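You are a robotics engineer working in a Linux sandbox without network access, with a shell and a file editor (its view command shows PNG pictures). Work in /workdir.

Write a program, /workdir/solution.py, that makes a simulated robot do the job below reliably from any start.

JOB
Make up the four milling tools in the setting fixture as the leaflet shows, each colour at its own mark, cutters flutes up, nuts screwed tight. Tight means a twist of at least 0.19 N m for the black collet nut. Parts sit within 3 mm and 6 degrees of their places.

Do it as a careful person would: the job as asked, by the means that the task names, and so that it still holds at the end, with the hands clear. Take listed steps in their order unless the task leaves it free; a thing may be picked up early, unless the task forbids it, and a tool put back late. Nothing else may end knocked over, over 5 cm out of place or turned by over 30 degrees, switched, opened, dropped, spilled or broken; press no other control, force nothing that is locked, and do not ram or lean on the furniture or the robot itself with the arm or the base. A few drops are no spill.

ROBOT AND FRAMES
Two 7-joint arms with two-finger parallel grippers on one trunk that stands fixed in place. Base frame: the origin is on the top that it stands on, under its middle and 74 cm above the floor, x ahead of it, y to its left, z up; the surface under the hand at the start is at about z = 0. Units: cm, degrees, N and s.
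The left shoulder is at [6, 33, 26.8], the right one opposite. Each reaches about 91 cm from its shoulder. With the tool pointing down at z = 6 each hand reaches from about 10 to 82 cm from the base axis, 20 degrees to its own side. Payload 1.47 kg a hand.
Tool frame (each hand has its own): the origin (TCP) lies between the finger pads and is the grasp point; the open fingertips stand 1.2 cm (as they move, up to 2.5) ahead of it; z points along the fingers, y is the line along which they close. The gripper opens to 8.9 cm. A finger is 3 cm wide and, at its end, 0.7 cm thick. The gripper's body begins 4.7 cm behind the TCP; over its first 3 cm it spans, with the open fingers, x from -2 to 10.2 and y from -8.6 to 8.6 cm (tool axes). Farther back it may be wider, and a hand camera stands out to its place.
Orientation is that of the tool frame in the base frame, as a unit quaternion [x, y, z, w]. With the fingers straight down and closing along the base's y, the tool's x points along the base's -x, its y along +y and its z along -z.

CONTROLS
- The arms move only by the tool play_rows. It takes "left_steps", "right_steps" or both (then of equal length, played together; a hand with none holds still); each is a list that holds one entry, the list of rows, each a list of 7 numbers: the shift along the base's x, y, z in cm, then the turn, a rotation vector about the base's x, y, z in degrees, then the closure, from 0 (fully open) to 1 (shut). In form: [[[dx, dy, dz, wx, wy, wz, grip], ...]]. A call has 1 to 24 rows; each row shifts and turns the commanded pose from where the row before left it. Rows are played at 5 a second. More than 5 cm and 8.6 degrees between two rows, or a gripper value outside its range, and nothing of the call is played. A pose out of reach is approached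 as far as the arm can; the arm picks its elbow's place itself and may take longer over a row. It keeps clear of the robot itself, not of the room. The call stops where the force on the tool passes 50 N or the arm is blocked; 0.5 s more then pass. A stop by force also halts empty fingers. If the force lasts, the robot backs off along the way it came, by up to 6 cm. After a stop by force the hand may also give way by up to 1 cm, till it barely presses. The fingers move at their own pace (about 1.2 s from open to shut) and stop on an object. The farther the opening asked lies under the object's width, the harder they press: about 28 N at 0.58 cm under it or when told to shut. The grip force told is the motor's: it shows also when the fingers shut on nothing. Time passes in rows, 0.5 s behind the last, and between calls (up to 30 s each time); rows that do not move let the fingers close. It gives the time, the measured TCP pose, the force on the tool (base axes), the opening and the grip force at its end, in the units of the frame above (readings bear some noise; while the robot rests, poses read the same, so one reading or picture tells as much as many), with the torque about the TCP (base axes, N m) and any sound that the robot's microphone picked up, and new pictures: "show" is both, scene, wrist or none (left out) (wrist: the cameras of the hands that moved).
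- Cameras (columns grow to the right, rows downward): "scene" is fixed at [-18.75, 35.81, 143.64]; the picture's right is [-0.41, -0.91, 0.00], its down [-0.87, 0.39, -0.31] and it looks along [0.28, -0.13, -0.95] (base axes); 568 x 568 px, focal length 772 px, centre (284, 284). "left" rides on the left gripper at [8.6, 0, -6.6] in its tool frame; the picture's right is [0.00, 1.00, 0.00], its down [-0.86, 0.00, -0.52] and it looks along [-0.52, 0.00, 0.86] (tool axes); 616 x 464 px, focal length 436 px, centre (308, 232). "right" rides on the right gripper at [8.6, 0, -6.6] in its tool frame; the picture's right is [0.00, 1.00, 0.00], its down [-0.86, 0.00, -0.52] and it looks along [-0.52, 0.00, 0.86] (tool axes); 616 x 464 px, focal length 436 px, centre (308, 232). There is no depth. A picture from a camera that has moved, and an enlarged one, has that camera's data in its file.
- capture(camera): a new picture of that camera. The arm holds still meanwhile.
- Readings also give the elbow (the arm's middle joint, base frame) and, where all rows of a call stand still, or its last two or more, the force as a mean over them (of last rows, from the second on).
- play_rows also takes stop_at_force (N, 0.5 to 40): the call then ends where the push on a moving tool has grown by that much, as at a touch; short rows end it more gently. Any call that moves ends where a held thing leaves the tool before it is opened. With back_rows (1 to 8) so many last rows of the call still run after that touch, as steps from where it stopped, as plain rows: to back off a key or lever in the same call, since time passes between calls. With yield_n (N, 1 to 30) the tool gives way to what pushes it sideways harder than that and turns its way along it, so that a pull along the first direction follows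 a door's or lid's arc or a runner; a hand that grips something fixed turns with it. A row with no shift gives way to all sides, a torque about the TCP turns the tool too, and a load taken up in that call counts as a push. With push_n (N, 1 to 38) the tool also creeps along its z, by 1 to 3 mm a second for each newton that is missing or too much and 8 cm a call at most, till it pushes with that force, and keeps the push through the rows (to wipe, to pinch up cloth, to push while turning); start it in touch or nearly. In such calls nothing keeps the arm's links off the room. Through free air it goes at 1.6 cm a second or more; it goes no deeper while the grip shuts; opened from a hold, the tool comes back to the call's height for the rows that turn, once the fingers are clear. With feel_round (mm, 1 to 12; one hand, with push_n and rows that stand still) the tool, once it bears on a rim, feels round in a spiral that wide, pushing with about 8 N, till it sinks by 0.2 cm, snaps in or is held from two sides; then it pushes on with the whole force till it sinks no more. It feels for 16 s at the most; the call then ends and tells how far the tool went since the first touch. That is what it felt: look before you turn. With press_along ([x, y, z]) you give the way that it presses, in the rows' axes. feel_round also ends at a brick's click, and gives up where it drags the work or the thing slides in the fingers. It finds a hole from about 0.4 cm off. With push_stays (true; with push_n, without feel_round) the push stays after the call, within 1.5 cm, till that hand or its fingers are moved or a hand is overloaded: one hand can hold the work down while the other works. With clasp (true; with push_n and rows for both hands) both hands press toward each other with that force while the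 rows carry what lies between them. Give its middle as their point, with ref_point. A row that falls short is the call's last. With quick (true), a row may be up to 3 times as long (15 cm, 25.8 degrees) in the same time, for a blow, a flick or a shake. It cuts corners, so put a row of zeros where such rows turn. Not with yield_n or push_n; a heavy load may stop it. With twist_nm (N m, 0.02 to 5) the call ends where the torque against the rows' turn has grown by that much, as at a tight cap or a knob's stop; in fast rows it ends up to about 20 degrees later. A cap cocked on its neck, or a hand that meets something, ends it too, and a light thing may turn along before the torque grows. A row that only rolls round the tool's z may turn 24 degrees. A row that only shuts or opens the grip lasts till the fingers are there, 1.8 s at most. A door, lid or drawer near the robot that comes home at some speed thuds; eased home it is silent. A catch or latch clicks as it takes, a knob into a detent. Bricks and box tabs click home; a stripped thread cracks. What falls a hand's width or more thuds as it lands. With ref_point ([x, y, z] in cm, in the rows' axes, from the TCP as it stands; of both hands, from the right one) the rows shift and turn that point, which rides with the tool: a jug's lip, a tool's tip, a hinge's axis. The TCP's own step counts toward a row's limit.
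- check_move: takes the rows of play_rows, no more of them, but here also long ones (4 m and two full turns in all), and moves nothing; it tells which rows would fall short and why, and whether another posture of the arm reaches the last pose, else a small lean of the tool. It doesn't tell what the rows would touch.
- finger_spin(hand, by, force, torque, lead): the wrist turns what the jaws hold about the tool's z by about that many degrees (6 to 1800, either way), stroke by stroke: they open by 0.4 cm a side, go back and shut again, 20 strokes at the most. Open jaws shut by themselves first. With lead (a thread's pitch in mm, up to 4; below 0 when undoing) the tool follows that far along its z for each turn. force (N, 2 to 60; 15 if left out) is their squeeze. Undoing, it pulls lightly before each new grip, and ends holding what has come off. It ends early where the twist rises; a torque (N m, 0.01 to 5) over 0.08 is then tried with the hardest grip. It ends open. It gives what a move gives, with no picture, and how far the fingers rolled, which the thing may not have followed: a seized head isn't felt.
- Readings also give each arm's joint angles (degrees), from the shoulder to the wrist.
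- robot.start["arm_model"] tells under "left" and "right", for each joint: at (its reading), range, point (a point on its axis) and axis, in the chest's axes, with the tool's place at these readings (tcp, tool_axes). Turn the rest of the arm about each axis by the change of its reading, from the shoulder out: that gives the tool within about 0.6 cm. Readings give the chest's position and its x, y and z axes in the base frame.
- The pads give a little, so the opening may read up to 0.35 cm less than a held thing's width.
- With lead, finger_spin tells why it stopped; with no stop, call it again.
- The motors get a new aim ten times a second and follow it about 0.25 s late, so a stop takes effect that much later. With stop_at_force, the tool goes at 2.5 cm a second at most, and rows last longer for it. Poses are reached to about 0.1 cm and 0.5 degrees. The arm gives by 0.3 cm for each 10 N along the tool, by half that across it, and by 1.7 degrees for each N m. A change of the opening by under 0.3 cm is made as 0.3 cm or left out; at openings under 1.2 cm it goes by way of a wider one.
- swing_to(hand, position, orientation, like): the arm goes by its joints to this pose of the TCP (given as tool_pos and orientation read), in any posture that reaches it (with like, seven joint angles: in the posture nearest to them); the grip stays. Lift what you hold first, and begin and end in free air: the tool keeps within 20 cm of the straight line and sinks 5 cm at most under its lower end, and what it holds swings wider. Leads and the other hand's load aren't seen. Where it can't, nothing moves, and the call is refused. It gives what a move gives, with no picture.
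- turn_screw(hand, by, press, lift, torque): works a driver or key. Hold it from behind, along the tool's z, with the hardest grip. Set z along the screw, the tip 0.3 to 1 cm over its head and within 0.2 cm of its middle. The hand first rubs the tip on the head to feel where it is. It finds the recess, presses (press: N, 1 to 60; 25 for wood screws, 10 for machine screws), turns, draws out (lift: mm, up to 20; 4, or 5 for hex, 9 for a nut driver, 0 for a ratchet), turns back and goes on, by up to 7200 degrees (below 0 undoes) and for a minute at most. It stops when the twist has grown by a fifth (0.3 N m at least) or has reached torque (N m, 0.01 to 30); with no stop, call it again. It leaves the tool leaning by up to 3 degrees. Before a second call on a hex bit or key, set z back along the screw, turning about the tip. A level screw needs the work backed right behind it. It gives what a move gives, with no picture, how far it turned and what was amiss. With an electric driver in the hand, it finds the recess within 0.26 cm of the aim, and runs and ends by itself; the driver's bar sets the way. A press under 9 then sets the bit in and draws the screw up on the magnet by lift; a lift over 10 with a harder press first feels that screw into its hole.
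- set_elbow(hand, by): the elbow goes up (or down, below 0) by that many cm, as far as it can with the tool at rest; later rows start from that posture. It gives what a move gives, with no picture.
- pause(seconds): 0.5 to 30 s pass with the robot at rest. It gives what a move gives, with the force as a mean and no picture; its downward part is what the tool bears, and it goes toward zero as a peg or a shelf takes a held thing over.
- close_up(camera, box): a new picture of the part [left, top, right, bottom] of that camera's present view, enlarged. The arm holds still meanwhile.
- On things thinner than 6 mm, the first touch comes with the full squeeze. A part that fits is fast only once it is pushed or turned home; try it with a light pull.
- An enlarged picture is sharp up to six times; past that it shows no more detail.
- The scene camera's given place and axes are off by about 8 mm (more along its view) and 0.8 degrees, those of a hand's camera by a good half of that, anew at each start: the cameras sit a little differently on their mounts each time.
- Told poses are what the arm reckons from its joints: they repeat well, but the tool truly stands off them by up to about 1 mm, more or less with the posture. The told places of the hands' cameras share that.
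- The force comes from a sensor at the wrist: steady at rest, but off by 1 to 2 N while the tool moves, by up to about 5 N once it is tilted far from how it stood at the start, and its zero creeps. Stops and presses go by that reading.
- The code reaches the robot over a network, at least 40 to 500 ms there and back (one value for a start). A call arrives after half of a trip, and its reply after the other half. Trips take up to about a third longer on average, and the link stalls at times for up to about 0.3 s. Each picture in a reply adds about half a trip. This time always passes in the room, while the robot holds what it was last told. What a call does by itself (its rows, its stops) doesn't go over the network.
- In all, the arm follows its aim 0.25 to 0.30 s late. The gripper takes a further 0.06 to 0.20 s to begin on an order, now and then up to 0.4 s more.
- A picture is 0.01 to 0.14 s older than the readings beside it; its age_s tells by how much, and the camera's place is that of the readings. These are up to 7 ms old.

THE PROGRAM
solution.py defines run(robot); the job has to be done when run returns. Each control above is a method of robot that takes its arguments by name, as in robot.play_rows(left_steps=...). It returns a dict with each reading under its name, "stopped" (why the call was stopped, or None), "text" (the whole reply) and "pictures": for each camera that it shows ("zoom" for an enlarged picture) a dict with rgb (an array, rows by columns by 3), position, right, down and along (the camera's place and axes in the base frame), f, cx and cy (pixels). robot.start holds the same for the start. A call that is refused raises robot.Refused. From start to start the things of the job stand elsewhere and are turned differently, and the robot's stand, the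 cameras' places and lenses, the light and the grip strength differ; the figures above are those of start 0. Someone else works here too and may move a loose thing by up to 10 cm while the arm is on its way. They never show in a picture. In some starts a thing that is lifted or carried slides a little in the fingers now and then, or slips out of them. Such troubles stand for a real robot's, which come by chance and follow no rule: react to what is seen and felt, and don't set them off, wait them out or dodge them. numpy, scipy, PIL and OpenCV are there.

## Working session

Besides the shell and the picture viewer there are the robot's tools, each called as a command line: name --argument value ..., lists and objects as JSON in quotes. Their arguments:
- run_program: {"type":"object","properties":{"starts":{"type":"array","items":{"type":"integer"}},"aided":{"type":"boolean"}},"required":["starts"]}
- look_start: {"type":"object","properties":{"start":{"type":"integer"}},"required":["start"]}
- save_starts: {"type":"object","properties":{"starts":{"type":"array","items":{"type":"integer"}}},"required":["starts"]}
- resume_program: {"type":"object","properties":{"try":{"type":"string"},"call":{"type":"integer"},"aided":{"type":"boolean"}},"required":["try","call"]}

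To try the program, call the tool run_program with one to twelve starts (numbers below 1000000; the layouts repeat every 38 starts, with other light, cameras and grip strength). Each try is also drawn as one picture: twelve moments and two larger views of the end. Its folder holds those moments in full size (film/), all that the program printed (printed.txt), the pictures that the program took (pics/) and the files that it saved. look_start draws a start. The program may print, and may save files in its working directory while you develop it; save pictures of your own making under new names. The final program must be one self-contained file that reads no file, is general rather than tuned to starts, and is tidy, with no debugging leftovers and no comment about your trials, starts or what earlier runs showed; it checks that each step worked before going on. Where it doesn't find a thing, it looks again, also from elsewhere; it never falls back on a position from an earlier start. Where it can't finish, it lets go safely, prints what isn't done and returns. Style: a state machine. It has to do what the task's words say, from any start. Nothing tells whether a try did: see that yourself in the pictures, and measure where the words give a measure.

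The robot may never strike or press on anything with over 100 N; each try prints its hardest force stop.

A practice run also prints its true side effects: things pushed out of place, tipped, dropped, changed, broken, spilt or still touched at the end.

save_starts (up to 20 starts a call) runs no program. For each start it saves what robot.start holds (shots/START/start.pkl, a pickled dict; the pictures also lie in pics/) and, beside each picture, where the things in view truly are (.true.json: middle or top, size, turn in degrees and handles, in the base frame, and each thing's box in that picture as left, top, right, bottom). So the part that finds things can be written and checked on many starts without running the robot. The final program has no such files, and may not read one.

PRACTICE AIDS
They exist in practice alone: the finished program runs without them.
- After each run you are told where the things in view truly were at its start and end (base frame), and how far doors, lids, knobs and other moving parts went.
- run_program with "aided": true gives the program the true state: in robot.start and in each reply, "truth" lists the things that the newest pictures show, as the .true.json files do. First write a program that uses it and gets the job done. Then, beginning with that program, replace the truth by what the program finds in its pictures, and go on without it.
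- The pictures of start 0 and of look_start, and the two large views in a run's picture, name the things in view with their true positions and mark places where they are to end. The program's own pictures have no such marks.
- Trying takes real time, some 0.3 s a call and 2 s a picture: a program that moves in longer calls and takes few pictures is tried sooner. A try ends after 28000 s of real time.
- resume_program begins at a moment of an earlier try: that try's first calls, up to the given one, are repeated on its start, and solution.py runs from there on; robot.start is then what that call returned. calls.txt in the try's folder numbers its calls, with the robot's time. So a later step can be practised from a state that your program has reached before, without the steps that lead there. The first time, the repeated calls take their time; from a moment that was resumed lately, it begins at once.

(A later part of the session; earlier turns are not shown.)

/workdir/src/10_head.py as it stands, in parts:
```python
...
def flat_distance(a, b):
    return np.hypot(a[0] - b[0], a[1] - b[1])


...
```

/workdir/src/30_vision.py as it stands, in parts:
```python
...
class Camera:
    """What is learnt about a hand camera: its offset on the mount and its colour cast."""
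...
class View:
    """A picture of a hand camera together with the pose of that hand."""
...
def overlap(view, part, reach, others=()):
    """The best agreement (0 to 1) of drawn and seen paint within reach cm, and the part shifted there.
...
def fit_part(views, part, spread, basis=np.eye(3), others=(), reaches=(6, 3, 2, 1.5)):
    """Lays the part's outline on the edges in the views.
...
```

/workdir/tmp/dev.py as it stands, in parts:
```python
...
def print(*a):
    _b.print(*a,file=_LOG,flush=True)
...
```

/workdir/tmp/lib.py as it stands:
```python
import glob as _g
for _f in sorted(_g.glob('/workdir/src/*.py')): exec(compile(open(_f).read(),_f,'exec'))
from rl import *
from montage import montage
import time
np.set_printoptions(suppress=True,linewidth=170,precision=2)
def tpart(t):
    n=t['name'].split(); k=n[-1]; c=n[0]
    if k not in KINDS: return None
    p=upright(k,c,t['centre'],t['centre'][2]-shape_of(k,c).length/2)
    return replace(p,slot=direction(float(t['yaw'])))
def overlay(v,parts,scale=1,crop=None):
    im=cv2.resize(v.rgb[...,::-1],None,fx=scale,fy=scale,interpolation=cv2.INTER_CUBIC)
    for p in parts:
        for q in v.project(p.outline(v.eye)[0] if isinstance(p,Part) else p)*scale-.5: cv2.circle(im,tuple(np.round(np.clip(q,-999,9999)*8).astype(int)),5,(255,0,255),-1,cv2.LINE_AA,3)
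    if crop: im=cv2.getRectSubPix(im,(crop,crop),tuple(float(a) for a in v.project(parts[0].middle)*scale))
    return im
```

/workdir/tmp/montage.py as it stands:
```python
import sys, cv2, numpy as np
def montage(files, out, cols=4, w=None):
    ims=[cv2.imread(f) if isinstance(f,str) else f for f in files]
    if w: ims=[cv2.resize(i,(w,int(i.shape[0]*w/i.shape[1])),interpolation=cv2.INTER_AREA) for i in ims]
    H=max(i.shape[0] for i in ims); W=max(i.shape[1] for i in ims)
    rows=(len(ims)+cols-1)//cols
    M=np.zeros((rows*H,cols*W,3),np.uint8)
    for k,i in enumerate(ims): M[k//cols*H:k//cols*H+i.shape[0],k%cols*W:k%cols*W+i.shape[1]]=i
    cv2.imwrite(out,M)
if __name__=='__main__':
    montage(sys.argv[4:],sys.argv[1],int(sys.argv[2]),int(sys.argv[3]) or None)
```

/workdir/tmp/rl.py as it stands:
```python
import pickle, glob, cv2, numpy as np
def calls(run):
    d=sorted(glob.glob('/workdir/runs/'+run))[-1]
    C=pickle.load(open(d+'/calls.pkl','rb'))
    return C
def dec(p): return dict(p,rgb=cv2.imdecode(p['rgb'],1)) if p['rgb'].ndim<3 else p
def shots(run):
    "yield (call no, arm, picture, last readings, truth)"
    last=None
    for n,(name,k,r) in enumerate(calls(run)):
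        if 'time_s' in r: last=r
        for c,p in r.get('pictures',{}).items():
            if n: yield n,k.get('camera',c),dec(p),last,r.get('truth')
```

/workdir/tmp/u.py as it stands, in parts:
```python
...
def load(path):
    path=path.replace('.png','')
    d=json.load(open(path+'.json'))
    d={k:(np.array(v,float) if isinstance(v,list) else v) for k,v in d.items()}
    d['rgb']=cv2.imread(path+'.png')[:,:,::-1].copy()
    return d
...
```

```bash
cd /workdir/tmp && tail -17 ../runs/010_start0/log.txt | cut -c1-130; python3 -c "
from lib import *
C=calls('010_start0'); print(C[5][2]['text']); print(C[6][2]['text'])
D=pickle.load(open('../runs/007_start38/data.pkl','rb'))
ims=[];kinds=iter(KINDS)
for d in D:
    if d['tag']=='pre': k=next(kinds)
    if d['tag'] not in('pre','held0','held','post'): continue
    v=View(d,Camera(),d['tcp'],d['width'])
    P=[p for p in map(tpart,d['truth']) if p and p.kind==k]
    p=min(P,key=lambda p:flat_distance(p.foot,d['tcp']))
    t=time.time()
    a,q=overlap(v,p,1.5)
    q,s=fit_part([v],q,[1,1,1,2,2,.01])
    print(k,d['tag'],a and round(a,2),q.foot-p.foot,round(q.tilt,1),round(s,2),round(time.time()-t,2))
    ims.append(overlay(v,[q],2,480))
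montage(ims,'m.jpg',4)
"
```

```text
  #31 1 r 51.2 35.05,-9.98,30.05 yp 0.3,0.0 F 0,-0.1,-0.2 Tz 0.0 w 8.88 0.0 j 16,-22,19,126,7,76,31
  #32 1 r 52.0 35.1,-9.89,30.03 yp 0.3,-0.0 F -0.1,0,-0.2 Tz -0.01 w 8.88 0.1 j 16,-22,19,126,7,76,31
  #33 1 r 52.8 35.06,-10.01,30.03 yp 0.3,0.0 F 0,-0.2,0 Tz 0.0 w 8.88 0.0 j 16,-22,19,126,7,76,31
  #34 1 r 53.6 35.06,-10,30.02 yp 0.3,0.0 F 0,-0.1,0 Tz 0.0 w 8.88 0.1 j 16,-22,19,126,7,76,31
  #35 1 r 54.4 35.05,-10,30.02 yp 0.3,0.0 F 0.1,0,-0.1 Tz 0.0 w 8.88 0.1 j 16,-22,19,126,7,76,31
  #36 1 r 55.3 35.07,-10.02,30.03 yp 0.2,-0.2 F 0.9,-0.2,-0.5 Tz -0.01 w 8.88 0.0 j 16,-23,19,126,8,76,31
  #37 1 r 56.1 35.05,-10.03,30.03 yp 0.5,-0.1 F 0.1,-0.2,0 Tz 0.0 w 8.88 0.1 j 16,-23,19,126,8,76,31
  #38 1 r 56.9 35.05,-10.03,30.03 yp 0.5,-0.1 F 0.1,-0.1,0 Tz 0.0 w 8.88 0.0 j 16,-23,19,126,8,76,31
  #39 2 r 57.9 35.06,-10.05,29.53 yp 0.5,-0.2 F -0.3,0,-0.2 Tz 0.0 w 8.88 0.0 j 16,-22,19,127,8,75,31
  #40 2 r 58.9 35.03,-10.05,29.04 yp 0.5,-0.1 F 0.1,-0.1,-0.3 Tz 0.0 w 8.88 0.0 j 16,-22,19,128,8,74,31
  #41 2 r 59.8 35.07,-10.04,28.59 yp 0.5,-0.2 F 0,-0.1,-0.1 Tz -0.01 w 8.88 0.1 j 16,-22,19,128,8,73,31
  #42 2 r 60.8 35.05,-10.06,28.05 yp 0.5,-0.2 F -0.1,0,0 Tz 0.01 w 8.88 0.0 j 16,-22,19,129,8,72,31
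  #43 swing_to r 62.1 35.01,-9.98,29.99 yp 0.5,-0.1 F 0.1,-0.2,0.1 Tz 0.0 w 8.88 0.1 j 33,-21,4,126,2,75,36
swing_to {'hand': 'right', 'position': [35, -10, 30], 'orientation': [np.float64(0.9999880002159958), np.float64(0.003999952000863
  r 62.1 35.01,-9.98,29.99 psi0 F 0.1,-0.2,0.1 T 0.02,0.01,0 w 8.88 0.1  
  #44 1 r 62.9 34.99,-9.99,29.97 yp 0.5,-0.1 F 0.1,-0.2,-0.2 Tz 0.0 w 8.88 0.0 j 33,-21,4,126,2,75,36
REAL 54 CPU 0
time_s: 10.1
left_tool_pos: [39.98, 45.01, 37.99]
left_orientation: [0.706, 0.706, 0.031, -0.031]
left_force: [0.1, -0.1, 0.2]
left_ft_torque: [0.01, 0.01, 0.01]
left_width: 8.88
left_gripper_force: 0.0
left_joint angles: [-34.3, -24.1, 13.7, 115.2, 0.9, 86.4, 68.3]
left_elbow: [0.69, 27.9, 55.59]
right_tool_pos: [40.03, -44.98, 38.01]
right_orientation: [0.706, 0.706, 0.031, -0.03]
right_force: [0.0, -0.1, -0.2]
right_ft_torque: [0.03, 0.01, -0.01]
right_width: 8.88
right_gripper_force: 0.1
right_joint angles: [11.3, -23.3, -25.8, 112.0, -5.1, 90.1, -102.6]
right_elbow: [-0.69, -36.69, 55.61]
left joints allow a turn about the tool's z of: [260.0, -180.0]
chest position: [0.0, -0.0, 26.8]
chest axes: [[1.0, 0.0, 0.0], [0.0, 1.0, 0.0], [0.0, 0.0, 1.0]]
taken
holder pre 0.85 [ 0.31  0.17 -0.19] 0.9 0.81 0.09
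holder held0 0.74 [0.05 0.66 0.03] 1.9 0.47 0.07
holder held 0.82 [ 0.27 -0.32 -0.1 ] 1.0 0.53 0.07
holder post 0.9 [ 0.2  -0.34 -0.27] 0.9 0.94 0.07
collet pre 0.86 [ 0.47  0.3  -0.11] 2.1 0.88 0.05
collet held0 0.68 [ 0.62  0.33 -0.02] 1.2 0.82 0.05
collet held 0.51 [-0.28  0.67  0.09] 1.8 0.38 0.05
collet post 0.79 [-0.16  0.49  0.09] 1.2 0.84 0.06
cutter pre 0.83 [ 0.39  0.44 -0.34] 1.4 0.84 0.05
cutter held0 0.35 [0.57 0.15 0.32] 0.4 0.65 0.05
cutter held 0.36 [-0.55  0.48 -0.32] 1.4 0.45 0.05
cutter post 0.35 [-0.99 -0.27 -0.5 ] 1.2 0.26 0.05
nut pre 0.92 [-0.09  0.67 -0.09] 0.6 0.85 0.05
nut held0 0.87 [-0.09  0.74 -0.09] 0.4 0.6 0.05
nut held 0.85 [-0.71 -0.08 -0.07] 0.7 0.69 0.05
```

View /workdir/tmp/m.jpg

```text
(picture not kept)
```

```bash
cd /workdir/tmp && ls ../runs/010_start25/film; python3 montage.py m.jpg 3 600 $(ls ../runs/010_start25/film/* | sed -n '8p;13p;14p') $(ls ../runs/010_start10/film/* | sed -n '8p;13p;14p')
```

```text
00_0s.png
01_8s.png
02_8s.png
03_13s.png
04_20s.png
05_20s.png
06_25s.png
07_25s.png
08_31s.png
09_38s.png
10_38s.png
11_38s.png
```

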